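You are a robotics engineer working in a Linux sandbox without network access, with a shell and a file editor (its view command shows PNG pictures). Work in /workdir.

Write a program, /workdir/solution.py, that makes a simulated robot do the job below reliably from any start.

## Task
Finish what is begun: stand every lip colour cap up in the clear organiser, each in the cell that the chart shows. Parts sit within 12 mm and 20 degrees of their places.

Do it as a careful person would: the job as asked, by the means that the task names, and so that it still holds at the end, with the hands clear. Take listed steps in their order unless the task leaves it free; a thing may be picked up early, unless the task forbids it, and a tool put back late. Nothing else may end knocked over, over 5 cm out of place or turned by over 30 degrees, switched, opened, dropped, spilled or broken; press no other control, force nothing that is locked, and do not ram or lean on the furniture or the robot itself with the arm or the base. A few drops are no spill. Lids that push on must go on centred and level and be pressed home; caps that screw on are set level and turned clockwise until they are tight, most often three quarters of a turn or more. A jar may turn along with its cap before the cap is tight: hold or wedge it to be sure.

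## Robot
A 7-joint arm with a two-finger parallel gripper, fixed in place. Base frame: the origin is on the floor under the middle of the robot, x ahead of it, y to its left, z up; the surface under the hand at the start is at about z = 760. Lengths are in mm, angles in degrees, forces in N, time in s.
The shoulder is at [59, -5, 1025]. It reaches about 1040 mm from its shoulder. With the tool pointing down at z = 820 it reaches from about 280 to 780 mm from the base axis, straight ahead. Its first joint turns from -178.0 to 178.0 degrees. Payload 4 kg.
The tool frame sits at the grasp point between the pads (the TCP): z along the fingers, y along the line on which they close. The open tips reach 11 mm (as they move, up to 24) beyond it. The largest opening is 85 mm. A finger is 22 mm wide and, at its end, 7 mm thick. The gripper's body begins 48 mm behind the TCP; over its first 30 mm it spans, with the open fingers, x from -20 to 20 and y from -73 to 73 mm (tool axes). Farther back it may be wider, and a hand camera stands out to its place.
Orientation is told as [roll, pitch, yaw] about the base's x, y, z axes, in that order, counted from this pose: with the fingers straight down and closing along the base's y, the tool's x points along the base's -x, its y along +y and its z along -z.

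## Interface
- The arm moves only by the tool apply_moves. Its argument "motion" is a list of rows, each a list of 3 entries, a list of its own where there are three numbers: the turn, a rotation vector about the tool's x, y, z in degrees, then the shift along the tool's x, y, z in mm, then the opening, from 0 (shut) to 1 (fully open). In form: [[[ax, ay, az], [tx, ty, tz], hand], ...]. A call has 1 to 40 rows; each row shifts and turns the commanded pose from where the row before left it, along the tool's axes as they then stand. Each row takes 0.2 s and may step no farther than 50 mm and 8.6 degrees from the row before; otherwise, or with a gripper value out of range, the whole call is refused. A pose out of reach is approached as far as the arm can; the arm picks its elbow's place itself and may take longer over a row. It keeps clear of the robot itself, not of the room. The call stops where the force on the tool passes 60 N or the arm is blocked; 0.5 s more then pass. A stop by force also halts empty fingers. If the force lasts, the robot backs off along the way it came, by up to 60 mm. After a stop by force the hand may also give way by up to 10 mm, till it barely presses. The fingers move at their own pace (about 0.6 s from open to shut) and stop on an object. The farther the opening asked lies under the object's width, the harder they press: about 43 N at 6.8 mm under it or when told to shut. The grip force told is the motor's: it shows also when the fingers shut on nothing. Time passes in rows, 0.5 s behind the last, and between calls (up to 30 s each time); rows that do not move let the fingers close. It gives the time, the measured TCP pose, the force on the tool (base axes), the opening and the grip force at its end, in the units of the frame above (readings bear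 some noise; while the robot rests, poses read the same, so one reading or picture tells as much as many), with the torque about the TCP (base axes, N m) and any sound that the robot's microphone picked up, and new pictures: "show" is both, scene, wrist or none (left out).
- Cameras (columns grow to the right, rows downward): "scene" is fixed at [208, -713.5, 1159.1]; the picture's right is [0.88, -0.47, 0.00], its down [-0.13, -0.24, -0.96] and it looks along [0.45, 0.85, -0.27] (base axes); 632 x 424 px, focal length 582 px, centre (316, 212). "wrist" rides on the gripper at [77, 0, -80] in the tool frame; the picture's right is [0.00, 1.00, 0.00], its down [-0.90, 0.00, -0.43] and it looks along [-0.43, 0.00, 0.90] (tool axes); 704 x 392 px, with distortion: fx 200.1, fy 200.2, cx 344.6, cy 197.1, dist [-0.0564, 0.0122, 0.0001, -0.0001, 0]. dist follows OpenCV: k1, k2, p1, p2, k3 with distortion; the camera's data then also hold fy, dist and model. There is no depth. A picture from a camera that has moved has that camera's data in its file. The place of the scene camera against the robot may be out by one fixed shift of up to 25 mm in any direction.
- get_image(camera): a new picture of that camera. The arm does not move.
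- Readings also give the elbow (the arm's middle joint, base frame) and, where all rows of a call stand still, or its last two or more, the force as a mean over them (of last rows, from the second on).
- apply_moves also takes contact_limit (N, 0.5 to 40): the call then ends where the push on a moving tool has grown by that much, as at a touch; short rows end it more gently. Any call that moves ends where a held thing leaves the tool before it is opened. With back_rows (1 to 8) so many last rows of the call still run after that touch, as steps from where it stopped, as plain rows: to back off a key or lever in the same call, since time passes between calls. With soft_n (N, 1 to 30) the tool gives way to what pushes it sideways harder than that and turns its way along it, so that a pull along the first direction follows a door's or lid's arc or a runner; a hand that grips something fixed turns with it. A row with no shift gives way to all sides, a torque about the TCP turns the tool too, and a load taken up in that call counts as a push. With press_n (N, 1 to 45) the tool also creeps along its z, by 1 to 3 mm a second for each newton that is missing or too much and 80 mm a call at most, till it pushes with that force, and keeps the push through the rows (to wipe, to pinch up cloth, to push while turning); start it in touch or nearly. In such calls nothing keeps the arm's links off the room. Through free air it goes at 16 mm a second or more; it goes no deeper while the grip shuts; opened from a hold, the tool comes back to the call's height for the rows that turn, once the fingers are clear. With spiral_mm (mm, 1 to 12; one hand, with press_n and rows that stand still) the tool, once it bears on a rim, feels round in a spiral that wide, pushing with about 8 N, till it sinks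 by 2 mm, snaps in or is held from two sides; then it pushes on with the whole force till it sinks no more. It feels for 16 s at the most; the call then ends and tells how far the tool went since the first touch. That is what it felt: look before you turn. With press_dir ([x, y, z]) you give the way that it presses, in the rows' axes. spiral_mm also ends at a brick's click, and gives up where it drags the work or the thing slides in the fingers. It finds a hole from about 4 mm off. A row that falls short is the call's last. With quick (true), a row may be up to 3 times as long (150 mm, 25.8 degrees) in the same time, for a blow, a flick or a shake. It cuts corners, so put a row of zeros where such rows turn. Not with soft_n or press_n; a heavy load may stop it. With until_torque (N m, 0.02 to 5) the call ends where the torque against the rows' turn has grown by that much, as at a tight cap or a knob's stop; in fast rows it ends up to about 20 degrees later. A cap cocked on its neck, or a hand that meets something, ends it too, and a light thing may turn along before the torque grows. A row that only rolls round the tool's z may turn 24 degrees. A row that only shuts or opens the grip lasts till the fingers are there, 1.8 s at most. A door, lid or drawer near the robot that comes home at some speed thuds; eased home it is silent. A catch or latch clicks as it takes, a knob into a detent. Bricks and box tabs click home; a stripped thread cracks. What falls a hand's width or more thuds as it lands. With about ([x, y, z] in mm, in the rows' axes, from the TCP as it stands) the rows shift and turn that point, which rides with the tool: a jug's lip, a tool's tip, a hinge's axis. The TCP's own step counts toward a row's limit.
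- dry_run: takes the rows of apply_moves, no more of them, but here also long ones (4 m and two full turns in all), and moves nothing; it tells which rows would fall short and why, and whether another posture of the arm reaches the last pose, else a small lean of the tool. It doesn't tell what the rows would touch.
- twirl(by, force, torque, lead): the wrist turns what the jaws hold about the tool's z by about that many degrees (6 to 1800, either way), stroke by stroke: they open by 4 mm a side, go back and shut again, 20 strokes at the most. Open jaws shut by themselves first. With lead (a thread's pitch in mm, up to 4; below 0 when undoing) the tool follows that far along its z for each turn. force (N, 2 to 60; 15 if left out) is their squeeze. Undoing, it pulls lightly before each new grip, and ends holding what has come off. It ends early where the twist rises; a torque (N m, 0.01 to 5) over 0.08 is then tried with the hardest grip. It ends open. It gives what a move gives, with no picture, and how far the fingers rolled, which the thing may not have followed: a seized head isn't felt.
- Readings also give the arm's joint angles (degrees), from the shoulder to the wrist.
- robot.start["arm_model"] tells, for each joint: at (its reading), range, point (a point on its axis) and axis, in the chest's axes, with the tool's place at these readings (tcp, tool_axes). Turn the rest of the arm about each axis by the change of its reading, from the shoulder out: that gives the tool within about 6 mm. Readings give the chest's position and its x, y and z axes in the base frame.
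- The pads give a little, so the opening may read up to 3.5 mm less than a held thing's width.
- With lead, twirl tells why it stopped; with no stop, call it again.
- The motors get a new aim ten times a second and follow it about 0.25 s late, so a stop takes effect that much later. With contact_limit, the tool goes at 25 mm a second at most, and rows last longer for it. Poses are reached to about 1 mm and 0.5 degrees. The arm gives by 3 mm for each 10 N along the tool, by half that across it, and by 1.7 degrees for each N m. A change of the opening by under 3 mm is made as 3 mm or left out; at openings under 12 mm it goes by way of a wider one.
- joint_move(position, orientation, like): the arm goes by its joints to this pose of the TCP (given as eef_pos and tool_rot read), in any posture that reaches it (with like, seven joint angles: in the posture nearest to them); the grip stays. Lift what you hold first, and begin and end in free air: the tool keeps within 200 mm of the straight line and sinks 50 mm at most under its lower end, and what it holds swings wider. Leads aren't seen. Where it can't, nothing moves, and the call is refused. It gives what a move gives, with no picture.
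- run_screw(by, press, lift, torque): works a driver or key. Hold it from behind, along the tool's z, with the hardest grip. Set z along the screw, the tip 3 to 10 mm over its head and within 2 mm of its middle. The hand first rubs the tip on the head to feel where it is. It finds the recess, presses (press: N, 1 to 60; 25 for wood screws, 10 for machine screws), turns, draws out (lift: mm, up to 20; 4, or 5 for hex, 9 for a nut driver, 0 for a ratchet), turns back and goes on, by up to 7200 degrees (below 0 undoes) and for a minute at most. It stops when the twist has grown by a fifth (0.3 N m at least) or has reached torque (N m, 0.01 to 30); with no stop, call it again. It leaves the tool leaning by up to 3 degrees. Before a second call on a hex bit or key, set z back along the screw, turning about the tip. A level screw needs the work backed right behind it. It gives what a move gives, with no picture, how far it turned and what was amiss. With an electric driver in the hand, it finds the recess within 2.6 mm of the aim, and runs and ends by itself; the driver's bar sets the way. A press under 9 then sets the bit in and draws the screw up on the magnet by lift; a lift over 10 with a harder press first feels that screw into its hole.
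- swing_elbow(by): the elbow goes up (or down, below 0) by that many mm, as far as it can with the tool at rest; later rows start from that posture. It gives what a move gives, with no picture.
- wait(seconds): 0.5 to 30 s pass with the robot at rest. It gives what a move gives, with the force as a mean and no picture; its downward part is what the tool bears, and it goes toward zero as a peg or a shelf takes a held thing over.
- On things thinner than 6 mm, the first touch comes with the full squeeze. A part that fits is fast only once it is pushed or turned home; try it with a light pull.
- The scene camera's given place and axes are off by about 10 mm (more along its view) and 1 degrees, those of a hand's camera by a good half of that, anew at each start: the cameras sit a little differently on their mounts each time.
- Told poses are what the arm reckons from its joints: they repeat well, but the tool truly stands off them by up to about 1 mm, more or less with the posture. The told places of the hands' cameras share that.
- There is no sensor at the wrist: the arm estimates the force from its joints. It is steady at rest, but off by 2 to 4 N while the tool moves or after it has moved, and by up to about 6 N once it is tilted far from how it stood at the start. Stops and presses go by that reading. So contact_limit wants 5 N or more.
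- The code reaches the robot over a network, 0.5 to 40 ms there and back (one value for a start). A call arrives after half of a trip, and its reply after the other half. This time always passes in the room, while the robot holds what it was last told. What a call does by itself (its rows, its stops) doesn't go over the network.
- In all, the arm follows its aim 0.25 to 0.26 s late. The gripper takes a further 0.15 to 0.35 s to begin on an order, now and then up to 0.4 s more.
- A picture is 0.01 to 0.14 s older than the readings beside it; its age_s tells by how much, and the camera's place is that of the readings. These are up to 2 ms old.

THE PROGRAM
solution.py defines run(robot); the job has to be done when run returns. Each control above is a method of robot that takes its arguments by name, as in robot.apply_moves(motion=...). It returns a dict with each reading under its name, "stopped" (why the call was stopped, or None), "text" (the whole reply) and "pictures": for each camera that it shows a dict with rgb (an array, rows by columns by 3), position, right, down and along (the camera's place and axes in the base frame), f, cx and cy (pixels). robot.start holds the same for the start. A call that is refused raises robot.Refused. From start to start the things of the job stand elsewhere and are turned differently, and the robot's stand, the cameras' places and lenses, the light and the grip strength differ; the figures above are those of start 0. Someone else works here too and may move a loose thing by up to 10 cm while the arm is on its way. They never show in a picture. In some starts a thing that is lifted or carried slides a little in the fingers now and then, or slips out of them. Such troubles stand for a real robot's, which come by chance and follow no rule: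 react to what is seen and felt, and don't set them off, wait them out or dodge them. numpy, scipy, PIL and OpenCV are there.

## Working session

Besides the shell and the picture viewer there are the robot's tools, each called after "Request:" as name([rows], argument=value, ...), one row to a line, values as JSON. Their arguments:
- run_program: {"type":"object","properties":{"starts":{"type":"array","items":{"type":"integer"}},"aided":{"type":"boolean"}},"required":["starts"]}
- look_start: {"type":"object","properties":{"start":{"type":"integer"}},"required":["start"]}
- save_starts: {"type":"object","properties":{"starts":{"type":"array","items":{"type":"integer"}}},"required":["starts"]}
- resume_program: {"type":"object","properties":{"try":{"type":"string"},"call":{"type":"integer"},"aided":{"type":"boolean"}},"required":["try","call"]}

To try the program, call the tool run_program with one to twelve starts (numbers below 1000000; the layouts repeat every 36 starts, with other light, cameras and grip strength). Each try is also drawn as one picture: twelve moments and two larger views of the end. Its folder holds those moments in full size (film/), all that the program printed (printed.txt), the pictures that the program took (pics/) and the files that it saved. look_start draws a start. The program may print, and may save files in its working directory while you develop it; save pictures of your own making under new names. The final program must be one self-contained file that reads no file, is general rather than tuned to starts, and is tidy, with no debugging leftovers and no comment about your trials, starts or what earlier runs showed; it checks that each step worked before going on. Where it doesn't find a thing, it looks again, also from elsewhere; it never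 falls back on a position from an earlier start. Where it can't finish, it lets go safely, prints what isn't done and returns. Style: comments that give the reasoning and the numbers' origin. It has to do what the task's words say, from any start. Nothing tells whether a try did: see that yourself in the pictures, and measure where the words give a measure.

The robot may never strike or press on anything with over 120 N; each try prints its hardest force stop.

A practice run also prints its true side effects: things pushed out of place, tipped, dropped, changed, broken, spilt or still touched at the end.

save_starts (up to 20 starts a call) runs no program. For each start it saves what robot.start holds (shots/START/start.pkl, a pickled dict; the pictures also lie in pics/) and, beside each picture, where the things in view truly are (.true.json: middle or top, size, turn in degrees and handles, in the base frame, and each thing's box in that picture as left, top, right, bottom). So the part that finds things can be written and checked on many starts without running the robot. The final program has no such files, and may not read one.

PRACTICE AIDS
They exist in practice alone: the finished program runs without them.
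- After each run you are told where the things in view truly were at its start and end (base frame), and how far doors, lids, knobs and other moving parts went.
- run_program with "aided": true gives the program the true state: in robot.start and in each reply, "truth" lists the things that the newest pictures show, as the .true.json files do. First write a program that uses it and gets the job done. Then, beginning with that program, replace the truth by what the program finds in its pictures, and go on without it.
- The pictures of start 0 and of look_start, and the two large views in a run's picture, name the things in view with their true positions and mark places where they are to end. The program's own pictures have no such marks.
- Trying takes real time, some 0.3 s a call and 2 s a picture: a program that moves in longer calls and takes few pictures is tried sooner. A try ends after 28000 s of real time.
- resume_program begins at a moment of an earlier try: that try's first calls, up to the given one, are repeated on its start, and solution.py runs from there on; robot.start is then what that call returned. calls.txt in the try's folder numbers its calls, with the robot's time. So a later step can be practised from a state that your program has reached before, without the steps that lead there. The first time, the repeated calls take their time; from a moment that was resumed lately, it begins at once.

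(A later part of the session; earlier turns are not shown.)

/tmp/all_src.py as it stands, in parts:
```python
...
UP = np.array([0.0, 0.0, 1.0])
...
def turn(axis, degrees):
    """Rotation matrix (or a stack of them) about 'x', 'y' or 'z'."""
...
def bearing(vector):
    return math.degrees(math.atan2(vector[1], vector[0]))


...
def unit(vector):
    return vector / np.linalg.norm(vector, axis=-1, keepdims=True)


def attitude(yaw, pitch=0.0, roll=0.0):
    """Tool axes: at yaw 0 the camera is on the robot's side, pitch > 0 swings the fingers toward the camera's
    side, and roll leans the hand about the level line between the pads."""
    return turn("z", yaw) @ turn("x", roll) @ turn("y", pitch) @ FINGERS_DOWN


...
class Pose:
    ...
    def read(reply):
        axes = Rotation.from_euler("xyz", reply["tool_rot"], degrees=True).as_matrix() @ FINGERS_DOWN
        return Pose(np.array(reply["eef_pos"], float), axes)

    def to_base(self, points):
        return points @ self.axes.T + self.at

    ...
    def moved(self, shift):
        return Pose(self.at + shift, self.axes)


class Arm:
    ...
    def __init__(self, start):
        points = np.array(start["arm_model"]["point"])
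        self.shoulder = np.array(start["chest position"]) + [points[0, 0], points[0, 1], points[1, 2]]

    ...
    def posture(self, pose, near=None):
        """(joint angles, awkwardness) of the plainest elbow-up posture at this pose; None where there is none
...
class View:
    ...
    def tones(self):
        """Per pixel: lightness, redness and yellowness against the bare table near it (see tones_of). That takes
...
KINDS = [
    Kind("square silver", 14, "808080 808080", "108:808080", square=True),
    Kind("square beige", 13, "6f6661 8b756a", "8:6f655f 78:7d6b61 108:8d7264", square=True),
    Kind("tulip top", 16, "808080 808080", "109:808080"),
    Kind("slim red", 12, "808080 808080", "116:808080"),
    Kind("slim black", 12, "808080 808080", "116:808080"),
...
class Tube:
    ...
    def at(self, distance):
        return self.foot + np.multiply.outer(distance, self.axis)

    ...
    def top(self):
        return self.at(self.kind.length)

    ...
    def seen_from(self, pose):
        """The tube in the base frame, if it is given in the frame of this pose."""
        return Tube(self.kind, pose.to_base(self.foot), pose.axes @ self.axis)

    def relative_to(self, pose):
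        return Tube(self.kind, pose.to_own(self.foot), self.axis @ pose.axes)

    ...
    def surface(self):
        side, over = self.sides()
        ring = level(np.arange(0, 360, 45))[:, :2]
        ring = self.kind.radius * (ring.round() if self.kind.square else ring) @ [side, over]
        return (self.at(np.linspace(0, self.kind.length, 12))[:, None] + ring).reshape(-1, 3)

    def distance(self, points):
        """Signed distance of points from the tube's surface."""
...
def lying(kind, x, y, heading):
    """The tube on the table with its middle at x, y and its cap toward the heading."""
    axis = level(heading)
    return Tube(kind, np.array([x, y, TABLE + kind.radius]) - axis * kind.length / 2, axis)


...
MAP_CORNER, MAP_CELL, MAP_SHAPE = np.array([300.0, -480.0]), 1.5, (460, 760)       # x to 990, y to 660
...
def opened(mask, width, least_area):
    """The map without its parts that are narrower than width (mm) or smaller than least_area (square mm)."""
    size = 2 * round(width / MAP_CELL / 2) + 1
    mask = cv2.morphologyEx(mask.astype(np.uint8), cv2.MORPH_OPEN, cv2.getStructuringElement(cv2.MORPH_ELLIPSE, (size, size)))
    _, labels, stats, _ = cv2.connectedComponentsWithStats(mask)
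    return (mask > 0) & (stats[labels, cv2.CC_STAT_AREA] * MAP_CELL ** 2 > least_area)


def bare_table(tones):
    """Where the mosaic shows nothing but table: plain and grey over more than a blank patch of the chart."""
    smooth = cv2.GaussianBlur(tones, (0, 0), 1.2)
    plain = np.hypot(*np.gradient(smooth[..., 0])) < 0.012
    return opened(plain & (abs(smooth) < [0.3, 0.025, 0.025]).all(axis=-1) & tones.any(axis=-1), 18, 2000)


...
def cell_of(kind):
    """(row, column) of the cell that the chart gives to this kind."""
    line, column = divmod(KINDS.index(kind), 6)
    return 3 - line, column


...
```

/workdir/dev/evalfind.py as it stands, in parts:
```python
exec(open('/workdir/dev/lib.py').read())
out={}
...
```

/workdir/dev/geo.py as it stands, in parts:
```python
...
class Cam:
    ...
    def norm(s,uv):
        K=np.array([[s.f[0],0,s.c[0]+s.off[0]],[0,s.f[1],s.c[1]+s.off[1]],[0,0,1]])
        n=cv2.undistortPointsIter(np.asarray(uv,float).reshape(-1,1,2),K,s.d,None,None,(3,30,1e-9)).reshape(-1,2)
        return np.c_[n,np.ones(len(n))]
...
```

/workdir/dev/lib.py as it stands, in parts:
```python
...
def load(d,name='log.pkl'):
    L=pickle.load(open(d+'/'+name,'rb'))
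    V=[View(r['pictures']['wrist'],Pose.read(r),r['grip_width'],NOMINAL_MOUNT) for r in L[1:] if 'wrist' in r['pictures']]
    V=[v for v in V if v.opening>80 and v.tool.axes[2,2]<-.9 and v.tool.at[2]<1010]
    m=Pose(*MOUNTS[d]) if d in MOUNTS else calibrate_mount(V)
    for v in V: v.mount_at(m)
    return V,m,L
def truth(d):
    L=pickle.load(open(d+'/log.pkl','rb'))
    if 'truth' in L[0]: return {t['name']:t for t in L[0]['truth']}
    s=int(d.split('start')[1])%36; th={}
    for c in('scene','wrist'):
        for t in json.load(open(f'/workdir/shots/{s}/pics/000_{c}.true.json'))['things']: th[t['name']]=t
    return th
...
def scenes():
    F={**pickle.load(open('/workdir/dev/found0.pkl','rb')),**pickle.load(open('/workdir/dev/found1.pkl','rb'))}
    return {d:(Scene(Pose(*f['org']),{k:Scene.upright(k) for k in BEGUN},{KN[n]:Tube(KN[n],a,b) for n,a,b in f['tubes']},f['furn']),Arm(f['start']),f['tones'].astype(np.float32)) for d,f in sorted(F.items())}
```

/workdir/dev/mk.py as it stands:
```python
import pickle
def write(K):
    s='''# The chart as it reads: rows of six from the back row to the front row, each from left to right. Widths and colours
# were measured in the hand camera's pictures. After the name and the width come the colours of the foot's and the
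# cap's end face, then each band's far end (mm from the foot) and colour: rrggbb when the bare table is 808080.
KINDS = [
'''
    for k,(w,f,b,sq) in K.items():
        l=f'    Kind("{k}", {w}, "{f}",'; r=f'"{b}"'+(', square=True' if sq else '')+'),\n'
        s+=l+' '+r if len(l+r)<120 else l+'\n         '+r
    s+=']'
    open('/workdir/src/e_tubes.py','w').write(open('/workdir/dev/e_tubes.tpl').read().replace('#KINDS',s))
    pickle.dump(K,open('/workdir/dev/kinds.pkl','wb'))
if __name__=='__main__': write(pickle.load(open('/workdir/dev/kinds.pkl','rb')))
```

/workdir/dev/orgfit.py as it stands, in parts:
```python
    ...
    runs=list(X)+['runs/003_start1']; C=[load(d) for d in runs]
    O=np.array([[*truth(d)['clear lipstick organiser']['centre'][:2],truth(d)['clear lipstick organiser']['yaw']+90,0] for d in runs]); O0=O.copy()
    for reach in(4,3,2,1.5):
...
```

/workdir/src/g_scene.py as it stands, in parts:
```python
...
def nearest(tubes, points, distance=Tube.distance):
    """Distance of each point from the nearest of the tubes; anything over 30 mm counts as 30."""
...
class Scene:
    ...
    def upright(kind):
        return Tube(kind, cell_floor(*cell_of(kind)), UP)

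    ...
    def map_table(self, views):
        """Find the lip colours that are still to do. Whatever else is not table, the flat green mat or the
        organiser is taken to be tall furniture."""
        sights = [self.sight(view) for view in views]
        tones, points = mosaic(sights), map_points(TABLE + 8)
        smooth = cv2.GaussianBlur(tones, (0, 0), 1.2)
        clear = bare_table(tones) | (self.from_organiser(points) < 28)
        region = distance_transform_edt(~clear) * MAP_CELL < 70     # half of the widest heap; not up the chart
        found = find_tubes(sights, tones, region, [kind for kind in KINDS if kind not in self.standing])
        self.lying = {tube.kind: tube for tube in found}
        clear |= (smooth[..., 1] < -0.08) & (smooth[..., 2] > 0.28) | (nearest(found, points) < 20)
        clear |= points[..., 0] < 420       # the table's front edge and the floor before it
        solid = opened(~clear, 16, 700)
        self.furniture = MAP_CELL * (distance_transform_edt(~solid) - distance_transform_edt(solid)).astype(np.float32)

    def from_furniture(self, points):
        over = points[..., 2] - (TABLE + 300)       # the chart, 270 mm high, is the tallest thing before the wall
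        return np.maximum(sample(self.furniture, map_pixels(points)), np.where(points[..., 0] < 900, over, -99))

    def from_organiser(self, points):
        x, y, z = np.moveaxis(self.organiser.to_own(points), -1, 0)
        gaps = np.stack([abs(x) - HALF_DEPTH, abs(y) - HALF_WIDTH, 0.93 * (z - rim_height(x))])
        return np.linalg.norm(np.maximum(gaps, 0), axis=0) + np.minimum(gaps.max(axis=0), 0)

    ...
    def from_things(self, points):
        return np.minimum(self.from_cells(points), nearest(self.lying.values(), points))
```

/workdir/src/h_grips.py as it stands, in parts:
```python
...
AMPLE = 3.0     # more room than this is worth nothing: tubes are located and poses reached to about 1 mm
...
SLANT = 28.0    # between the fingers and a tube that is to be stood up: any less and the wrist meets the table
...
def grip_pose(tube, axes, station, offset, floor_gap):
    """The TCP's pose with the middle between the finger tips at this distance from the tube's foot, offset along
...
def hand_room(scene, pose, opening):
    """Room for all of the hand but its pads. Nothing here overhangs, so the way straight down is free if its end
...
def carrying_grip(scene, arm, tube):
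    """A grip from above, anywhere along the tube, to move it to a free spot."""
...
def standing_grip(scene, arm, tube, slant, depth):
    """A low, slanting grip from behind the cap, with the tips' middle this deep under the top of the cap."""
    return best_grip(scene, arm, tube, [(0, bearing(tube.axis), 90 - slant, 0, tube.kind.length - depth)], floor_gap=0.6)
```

View /tmp/a.png

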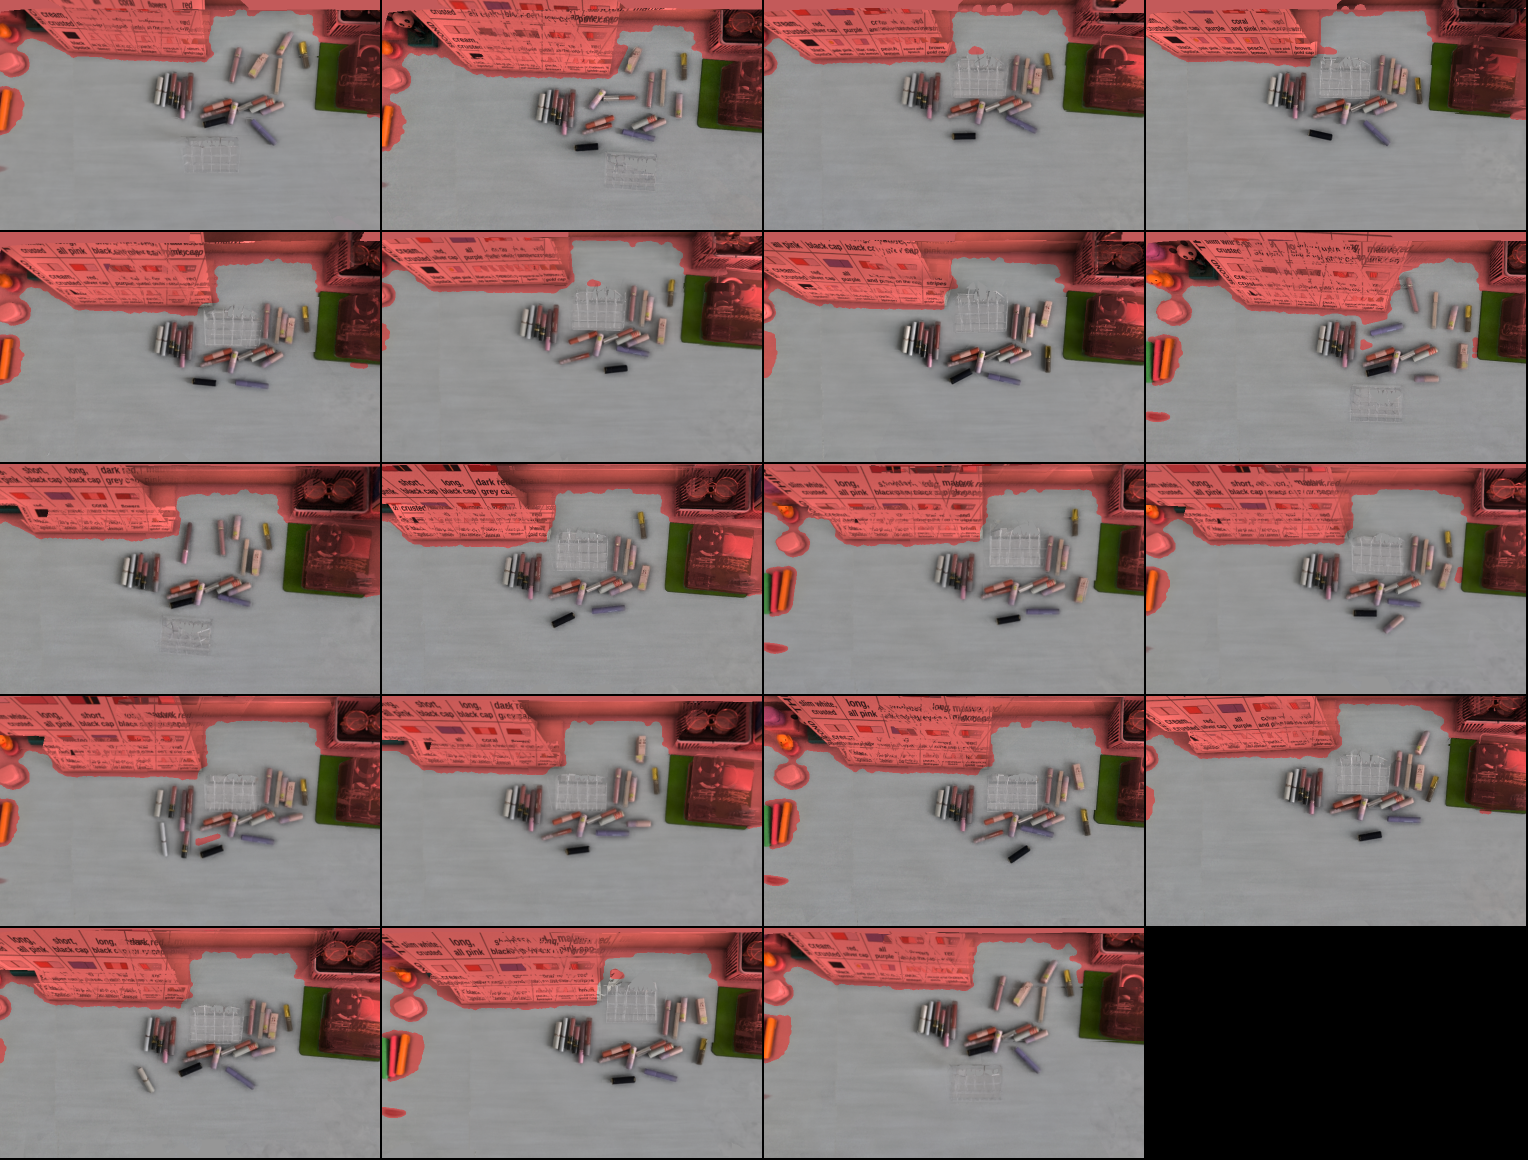

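```bash
cd /workdir; python - <<'E'
s=open('dev/e_tubes.tpl').read()
s=s.replace('''    """Where the mosaic shows nothing but table: plain and grey over more than a blank patch of the chart."""''','''    """Where the mosaic is plain and has the table's grey."""''')
s=s.replace("    return opened(plain & (abs(smooth) < [0.3, 0.025, 0.025]).all(axis=-1) & tones.any(axis=-1), 18, 2000)","    return plain & (abs(smooth) < [0.3, 0.025, 0.025]).all(axis=-1) & tones.any(axis=-1)")
open('dev/e_tubes.tpl','w').write(s)
g=open('src/g_scene.py').read()
g=g.replace('''        clear = bare_table(tones) | (self.from_organiser(points) < 28)
        region = distance_transform_edt(~clear) * MAP_CELL < 70     # half of the widest heap; not up the chart
''','''        bare, by_organiser = bare_table(tones), self.from_organiser(points) < 28
        wide_open = opened(bare, 18, 2000) | by_organiser       # larger than any blank patch of the chart
        region = distance_transform_edt(~wide_open) * MAP_CELL < 70     # half of the widest heap
''').replace('''        clear |= (smooth[..., 1] < -0.08) & (smooth[..., 2] > 0.28) | (nearest(found, points) < 20)
''','''        mat = (smooth[..., 1] < -0.08) & (smooth[..., 2] > 0.28)
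        clear = opened(bare, 9, 0) | mat | by_organiser | (nearest(found, points) < 20)
''').replace("opened(~clear, 16, 700)","opened(~clear, 16, 1200)")
open('src/g_scene.py','w').write(g)
E
cat >> src/h_grips.py <<'E'


def grip_depth(scene, kind):
    """How deep under the top of the cap to grip a tube that is to be stood up: deep is safer, but the fingers
    should end up beside little more than the tops of its neighbours in the row."""
    tube = scene.upright(kind)
    tops = [other.top[2] for other in scene.standing.values() if np.linalg.norm(other.foot - tube.foot) < 26]
    return np.clip(tube.top[2] - max(tops, default=0) + 5, 13, 21)


def placing_pose(scene, held, lift=0.0, shift=0.0):
    """The TCP's pose that stands the held tube (given in the tool frame) in its cell, lift over the floor and
    shifted to the left. The hand leans toward the robot, over the rows that are still empty."""
    slant = math.degrees(math.atan2(-held.axis[0], -held.axis[2]))
    axes = scene.organiser.axes @ attitude(0, -slant)
    foot = scene.organiser.to_base(scene.upright(held.kind).foot + [0, shift, lift])
    return Pose(foot - axes @ held.foot, axes)


def in_hand(tube, pose):
    """The tube in the tool frame once the fingers have shut on it at this pose, which centres it between them."""
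    own = tube.relative_to(pose)
    axis = unit(own.axis * [1, 0, 1])
    station = -own.foot @ own.axis
    return Tube(tube.kind, own.at(station) * [1, 0, 1] - station * axis, axis)


def slant_for(scene, arm, kind):
    """The steeper the hand stands at a near cell, the less the arm has to fold."""
    tube = lying(kind, 0, 0, 0)
    for slant in (SLANT, 25, 22):
        held = in_hand(tube, grip_pose(tube, attitude(0, 90 - slant), kind.length - 17, 0, 0.6))
        if all(arm.posture(placing_pose(scene, held, lift)) for lift in (0, 45)):
            break
    return slant


def free_spot(scene, arm, held, grip_axes, origin):
    """The TCP's pose that lays the held tube down where a slanting grip has ample room, or failing that merely
    clear of everything; None if there is no such spot. The cap points roughly at the robot, for a plain posture."""
    kind, axis = held.kind, grip_axes @ held.axis
    slant, depth = slant_for(scene, arm, kind), grip_depth(scene, kind)
    spots = []
    for x, y in itertools.product(range(470, 741, 15), range(-400, 561, 15)):
        spots += [(math.dist((x, y), origin[:2]) / 500 + abs(math.hypot(x, y) - 700) / 100 + abs(twist) / 60,
                   lying(kind, x, y, bearing((x, y)) + 180 + twist)) for twist in (0, -25, 25, -50, 50)]
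    spots = [tube for _, tube in sorted(spots, key=lambda spot: spot[0])]
    cores = np.array([tube.at(np.linspace(0, kind.length, 6)) for tube in spots])
    clear = (scene.from_things(cores).min(axis=1) > 29) & (scene.from_furniture(cores).min(axis=1) > 60)
    clear &= scene.from_organiser(cores).min(axis=1) > 75       # it has yet to fill up
    fallback = None
    for tube in itertools.islice(itertools.compress(spots, clear), 1500):
        axes = turn("z", bearing(tube.axis) - bearing(axis)) @ grip_axes
        pose = Pose(tube.middle - axes @ held.middle, axes)
        slanting = grip_pose(tube, attitude(bearing(tube.axis), 90 - slant), kind.length - depth, 0, 0.6)
        if fallback and not arm.posture(slanting):
            continue
        if all(arm.posture(pose.moved(lift * UP)) for lift in (0, 45)) and hand_room(scene, pose, kind.width + 8) > AMPLE:
            grip = standing_grip(scene, arm, tube, slant, depth)
            if grip and grip.room >= AMPLE and grip.cost < 0.3:
                return pose
            fallback = fallback or pose
    return fallback
E
python dev/mk.py; export OMP_NUM_THREADS=1; python dev/evalfind.py 0 2 > /tmp/o0 & python dev/evalfind.py 1 2 >/tmp/o1; wait
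cat > dev/simjob.py <<'E'
exec(open('/workdir/dev/lib.py').read())
def short(k): return k.name.replace(',','')[:11]
for d,(S,arm,t) in list(scenes().items())[int(sys.argv[1])::int(sys.argv[2])]:
    t0=time.time(); msg=[]; picks=0
    def park(tube,g,why):
        global picks; picks+=1
        held=in_hand(tube,g.pose); del S.lying[tube.kind]
        p=free_spot(S,arm,held,g.pose.axes,g.pose.at); S.lying[tube.kind]=held.seen_from(p)
        if why or g.room<1: msg.append(f'{why}{short(tube.kind)}:{g.room:.1f}')
    order=sorted(S.lying,key=lambda k:(-cell_of(k)[0],k.length)); row=None
    for k in order:
        for it in range(8):
            tube=S.lying[k]; sl=slant_for(S,arm,k)
            g=standing_grip(S,arm,tube,sl,grip_depth(S,k))
            if g and g.room>2: break
            g=carrying_grip(S,arm,tube)
            if g is None: msg.append('NONE '+short(k)); break
            if g.room<0.5:
                near=[o for o in S.lying.values() if o is not tube and tube.distance(o.surface()).min()<25]
                G=[(carrying_grip(S,arm,o),o) for o in near]; G=[x for x in G if x[0] and x[0].room>g.room+1]
                if G:
                    g2,o=max(G,key=lambda x:min(x[0].room,1)-tube.distance(x[1].surface()).min()/20); park(o,g2,'*'); continue
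            park(tube,g,'')
        else: msg.append('LOOP '+short(k))
        del S.lying[k]; S.standing[k]=S.upright(k)
    print(d[14:],S.organiser.at[:2].round(),'%.0fs'%(time.time()-t0),picks,' | '.join(msg),flush=True)
E
timeout 550 python dev/simjob.py 0 2 > /tmp/o0 & timeout 550 python dev/simjob.py 1 2; wait; cat /tmp/o0
```

```text
004_start4 [478. -86.] 110s 30 *mauve pink :3.0 | long black :0.8 | red stripes:0.6 | LOOP pale pink l | LOOP black lipst | square pink:-3.6
005_start18 [746.  63.] 27s 16 *mauve pink :3.0 | *slim white :-0.4 | *lilac cap n:3.0 | *all purple:3.0 | *red silver :0.0 | *pale pink l:3.0 | *flowers on :3.0 | *square pink:3.0
005_start20 [746.  13.] 24s 15 *mauve pink :3.0 | *slim white :1.5 | *all purple:3.0 | *lilac cap n:3.0 | *red silver :0.1
005_start6 [478. -33.] 202s 47 *mauve pink :3.0 | *dark red gr:3.0 | *slim white :1.1 | *long black :2.9 | *red silver :0.1 | *flowers on :3.0 | LOOP pale pink l | LOOP black lipst | LOOP peach lemon | LOOP lilac cap n
011_start38 [722.  61.] 18s 13 *mauve pink :3.0 | *slim white :1.1 | *lilac cap n:3.0 | *red silver :0.7 | *pale pink l:3.0
011_start47 [712. -38.] 18s 15 *mauve pink :3.0 | long black :0.9 | *all purple:3.0 | *red silver :0.0 | *pale pink l:3.0 | *flowers on :3.0
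011_start51 [697.  63.] 18s 15 *mauve pink :3.0 | *slim white :1.1 | *all purple:3.0 | *red silver :0.4
Still running in the background as job /tmp/bash_jobs.1000/5f8448d3fac4 (pid 3126).
```

```bash
cd /workdir; kill -- -$(cat /tmp/bash_jobs.1000/5f8448d3fac4/pid); cat /tmp/o0; python - <<'E'
exec(open('/workdir/dev/lib.py').read())
SS=scenes()
S,arm,t=SS[OLD[1]]; L=pickle.load(open(OLD[1]+'/log.pkl','rb')); print(L[0]['arm_model']['range'],arm.shoulder)
for k in KINDS[18:]:
  for slant in(28,26,24,22):
    tube=lying(k,0,0,0); held=in_hand(tube,grip_pose(tube,attitude(0,90-slant),k.length-17,0,.6)); p=placing_pose(S,held)
    print(k.name[:8],slant,p.at,round(np.linalg.norm(p.at-309.5*p.axes[:,2]-arm.shoulder)),arm.posture(p))
print(sorted(round(truth(f'x_start{s}'.replace('x_','/workdir/runs/x_')) ['clear lipstick organiser']['centre'][0]) for s in []) )
import json
print([ [t['centre'][:2] for t in json.load(open(f'/workdir/shots/{s}/pics/000_scene.true.json'))['things'] if 'organ' in t['name']][0] for s in range(36)])
E
```

```text
004_start0 [526.  24.] 33s 18 *mauve pink :3.0 | *dark red gr:3.0 | *slim white :0.9 | *long black :3.0 | *lilac cap n:3.0 | *all purple:3.0 | *red silver :0.3 | *flowers on :3.0
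005_start1 [746.  14.] 26s 17 *mauve pink :3.0 | long black :1.0 | *lilac cap n:3.0 | *all purple:3.0 | *red silver :0.3 | *pale pink l:3.0 | *flowers on :3.0 | *square pink:3.0
005_start19 [695. -37.] 26s 17 *mauve pink :3.0 | *slim white :1.4 | *lilac cap n:3.0 | *red silver :0.4 | *pale pink l:3.0 | *flowers on :3.0 | *square pink:3.0
005_start26 [741.  13.] 21s 14 *mauve pink :3.0 | *slim white :1.3 | *lilac cap n:3.0 | *red silver :0.3 | *pale pink l:3.0
010_start13 [477. 102.] 72s 24 short black:0.8 | *slim white :1.1 | *all purple:3.0 | *lilac cap n:3.0 | *red silver :0.2 | *pale pink l:1.0 | LOOP brown gold 
011_start43 [734. -93.] 22s 15 *mauve pink :3.0 | *slim white :1.5 | *lilac cap n:3.0 | *red silver :0.2 | *pale pink l:3.0
011_start50 [696. -37.] 12s 15 *mauve pink :3.0 | *red silver :0.6 | *pale pink l:3.0 | *flowers on :3.0 | *square pink:3.0
011_start64 [696. -87.] 22s 16 *mauve pink :3.0 | long black :0.9 | *lilac cap n:3.0 | *all purple:3.0 | *red silver :0.5
011_start69 [698.  14.] 21s 18 *mauve pink :3.0 | *slim white :3.0 | *lilac cap n:3.0 | *red silver :-0.1 | *flowers on :3.0 | *square pink:3.0
011_start72 [526.  24.] 32s 18 *mauve pink :3.0 | *dark red gr:3.0 | *slim white :1.1 | *long black :3.0 | *lilac cap n:3.0 | *all purple:3.0 | *red silver :0.2 | *flowers on :3.0
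[[-175.0, 175.0], [-126.0, 126.0], [-175.0, 175.0], [2.0, 145.0], [-175.0, 175.0], [-117.0, 117.0], [-175.0, 175.0]] [  60.2    0.  1025. ]
black li 28 [433.04 -20.65 836.46] 243 None
black li 26 [433.6  -20.68 836.84] 255 None
black li 24 [434.19 -20.72 837.19] 266 (array([  5.2 ,  21.1 ,  10.43, 140.81,  34.95,  -6.87, 144.88]), np.float64(0.1764113152767677))
black li 22 [434.8  -20.75 837.51] 278 (array([  5.26,  20.94,  10.5 , 138.71,  70.74,  -4.18, 109.09]), np.float64(0.6434049378214537))
pale pin 28 [430.58 -45.55 835.02] 243 None
pale pin 26 [431.15 -45.58 835.4 ] 254 None
pale pin 24 [431.74 -45.62 835.75] 266 (array([ -0.68,  21.4 ,  10.31, 140.87,  46.82,  -8.61, 138.4 ]), np.float64(0.29620776549164884))
pale pin 22 [432.35 -45.65 836.07] 277 (array([ -8.65,  20.95,  -0.  , 138.79,  50.65,  -2.6 , 134.36]), np.float64(0.316746574122753))
lilac ca 28 [429.15 -70.51 840.02] 249 None
lilac ca 26 [429.72 -70.54 840.4 ] 260 None
lilac ca 24 [430.31 -70.57 840.75] 271 (array([-14.54,  20.37,  -0.  , 139.92,  49.63,  -5.98, 140.83]), np.float64(0.30411829111030564))
lilac ca 22 [430.92 -70.61 841.07] 282 (array([-14.09,  20.26,  -0.  , 137.86, -86.61,   4.04, -83.36]), np.float64(0.9260811653666808))
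peach, l 28 [427.72 -95.47 839.02] 254 None
peach, l 26 [428.29 -95.5  839.4 ] 265 (array([-20.67,  21.31,   0.  , 140.97,  46.39, -10.42, 149.8 ]), np.float64(0.2657065646126479))
peach, l 24 [428.88 -95.53 839.75] 276 (array([ -36.05,   22.06,  -20.28,  138.96,  -22.88,   -3.3 , -141.49]), np.float64(0.16702562598742027))
peach, l 22 [429.49 -95.57 840.07] 287 (array([ -27.63,   21.15,  -10.41,  136.94,  -63.63,    2.17, -101.42]), np.float64(0.5254574774280661))
square p 28 [ 427.58 -120.5   842.94] 265 (array([ -49.32,   23.88,  -28.83,  140.98,   -7.74,   -8.56, -150.12]), np.float64(0.23790007952341424))
square p 26 [ 428.14 -120.53  843.32] 276 (array([ -48.81,   23.49,  -29.25,  139.05,  -27.28,   -4.97, -131.51]), np.float64(0.3222763708529077))
square p 24 [ 428.73 -120.57  843.67] 287 (array([-41.13,  22.01, -20.32, 137.09,  54.14,  -0.83, 146.13]), np.float64(0.4642446059029122))
square p 22 [ 429.34 -120.6   843.99] 297 (array([ -32.51,   21.15,  -10.41,  135.12,  -48.06,    4.97, -112.53]), np.float64(0.3107168335340413))
brown, g 28 [ 424.1  -145.34  845.05] 275 (array([-40.03,  22.06, -10.06, 139.28,  56.84, -10.86, 149.87]), np.float64(0.42449305948895055))
brown, g 26 [ 424.66 -145.37  845.43] 285 (array([ -53.74,   23.69,  -29.04,  137.41,   -5.84,   -2.12, -148.24]), np.float64(0.23461047336903676))
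brown, g 24 [ 425.25 -145.41  845.78] 295 (array([-45.92,  22.25, -20.13, 135.52, -57.63,   3.01, -97.54]), np.float64(0.5124920178467669))
brown, g 22 [ 425.87 -145.44  846.11] 306 (array([ -44.97,   22.2 ,  -20.15,  133.61,  -14.73,    5.41, -141.32]), np.float64(0.129182513699196))
[]
[[527.0, 24.0], [747.0, 14.0], [723.0, 60.0], [697.0, -36.0], [479.0, -86.0], [697.0, -36.0], [479.0, -33.0], [735.0, -92.0], [697.0, 64.0], [697.0, -36.0], [697.0, -36.0], [713.0, -38.0], [697.0, 14.0], [478.0, 102.0], [697.0, -36.0], [697.0, 64.0], [697.0, -36.0], [697.0, 64.0], [747.0, 64.0], [697.0, -36.0], [747.0, 14.0], [708.0, -35.0], [697.0, -86.0], [697.0, -36.0], [708.0, -32.0], [697.0, 14.0], [741.0, 13.0], [697.0, -36.0], [697.0, -86.0], [697.0, -36.0], [747.0, 14.0], [729.0, -38.0], [697.0, 64.0], [697.0, 14.0], [757.0, -90.0], [697.0, -36.0]]
```

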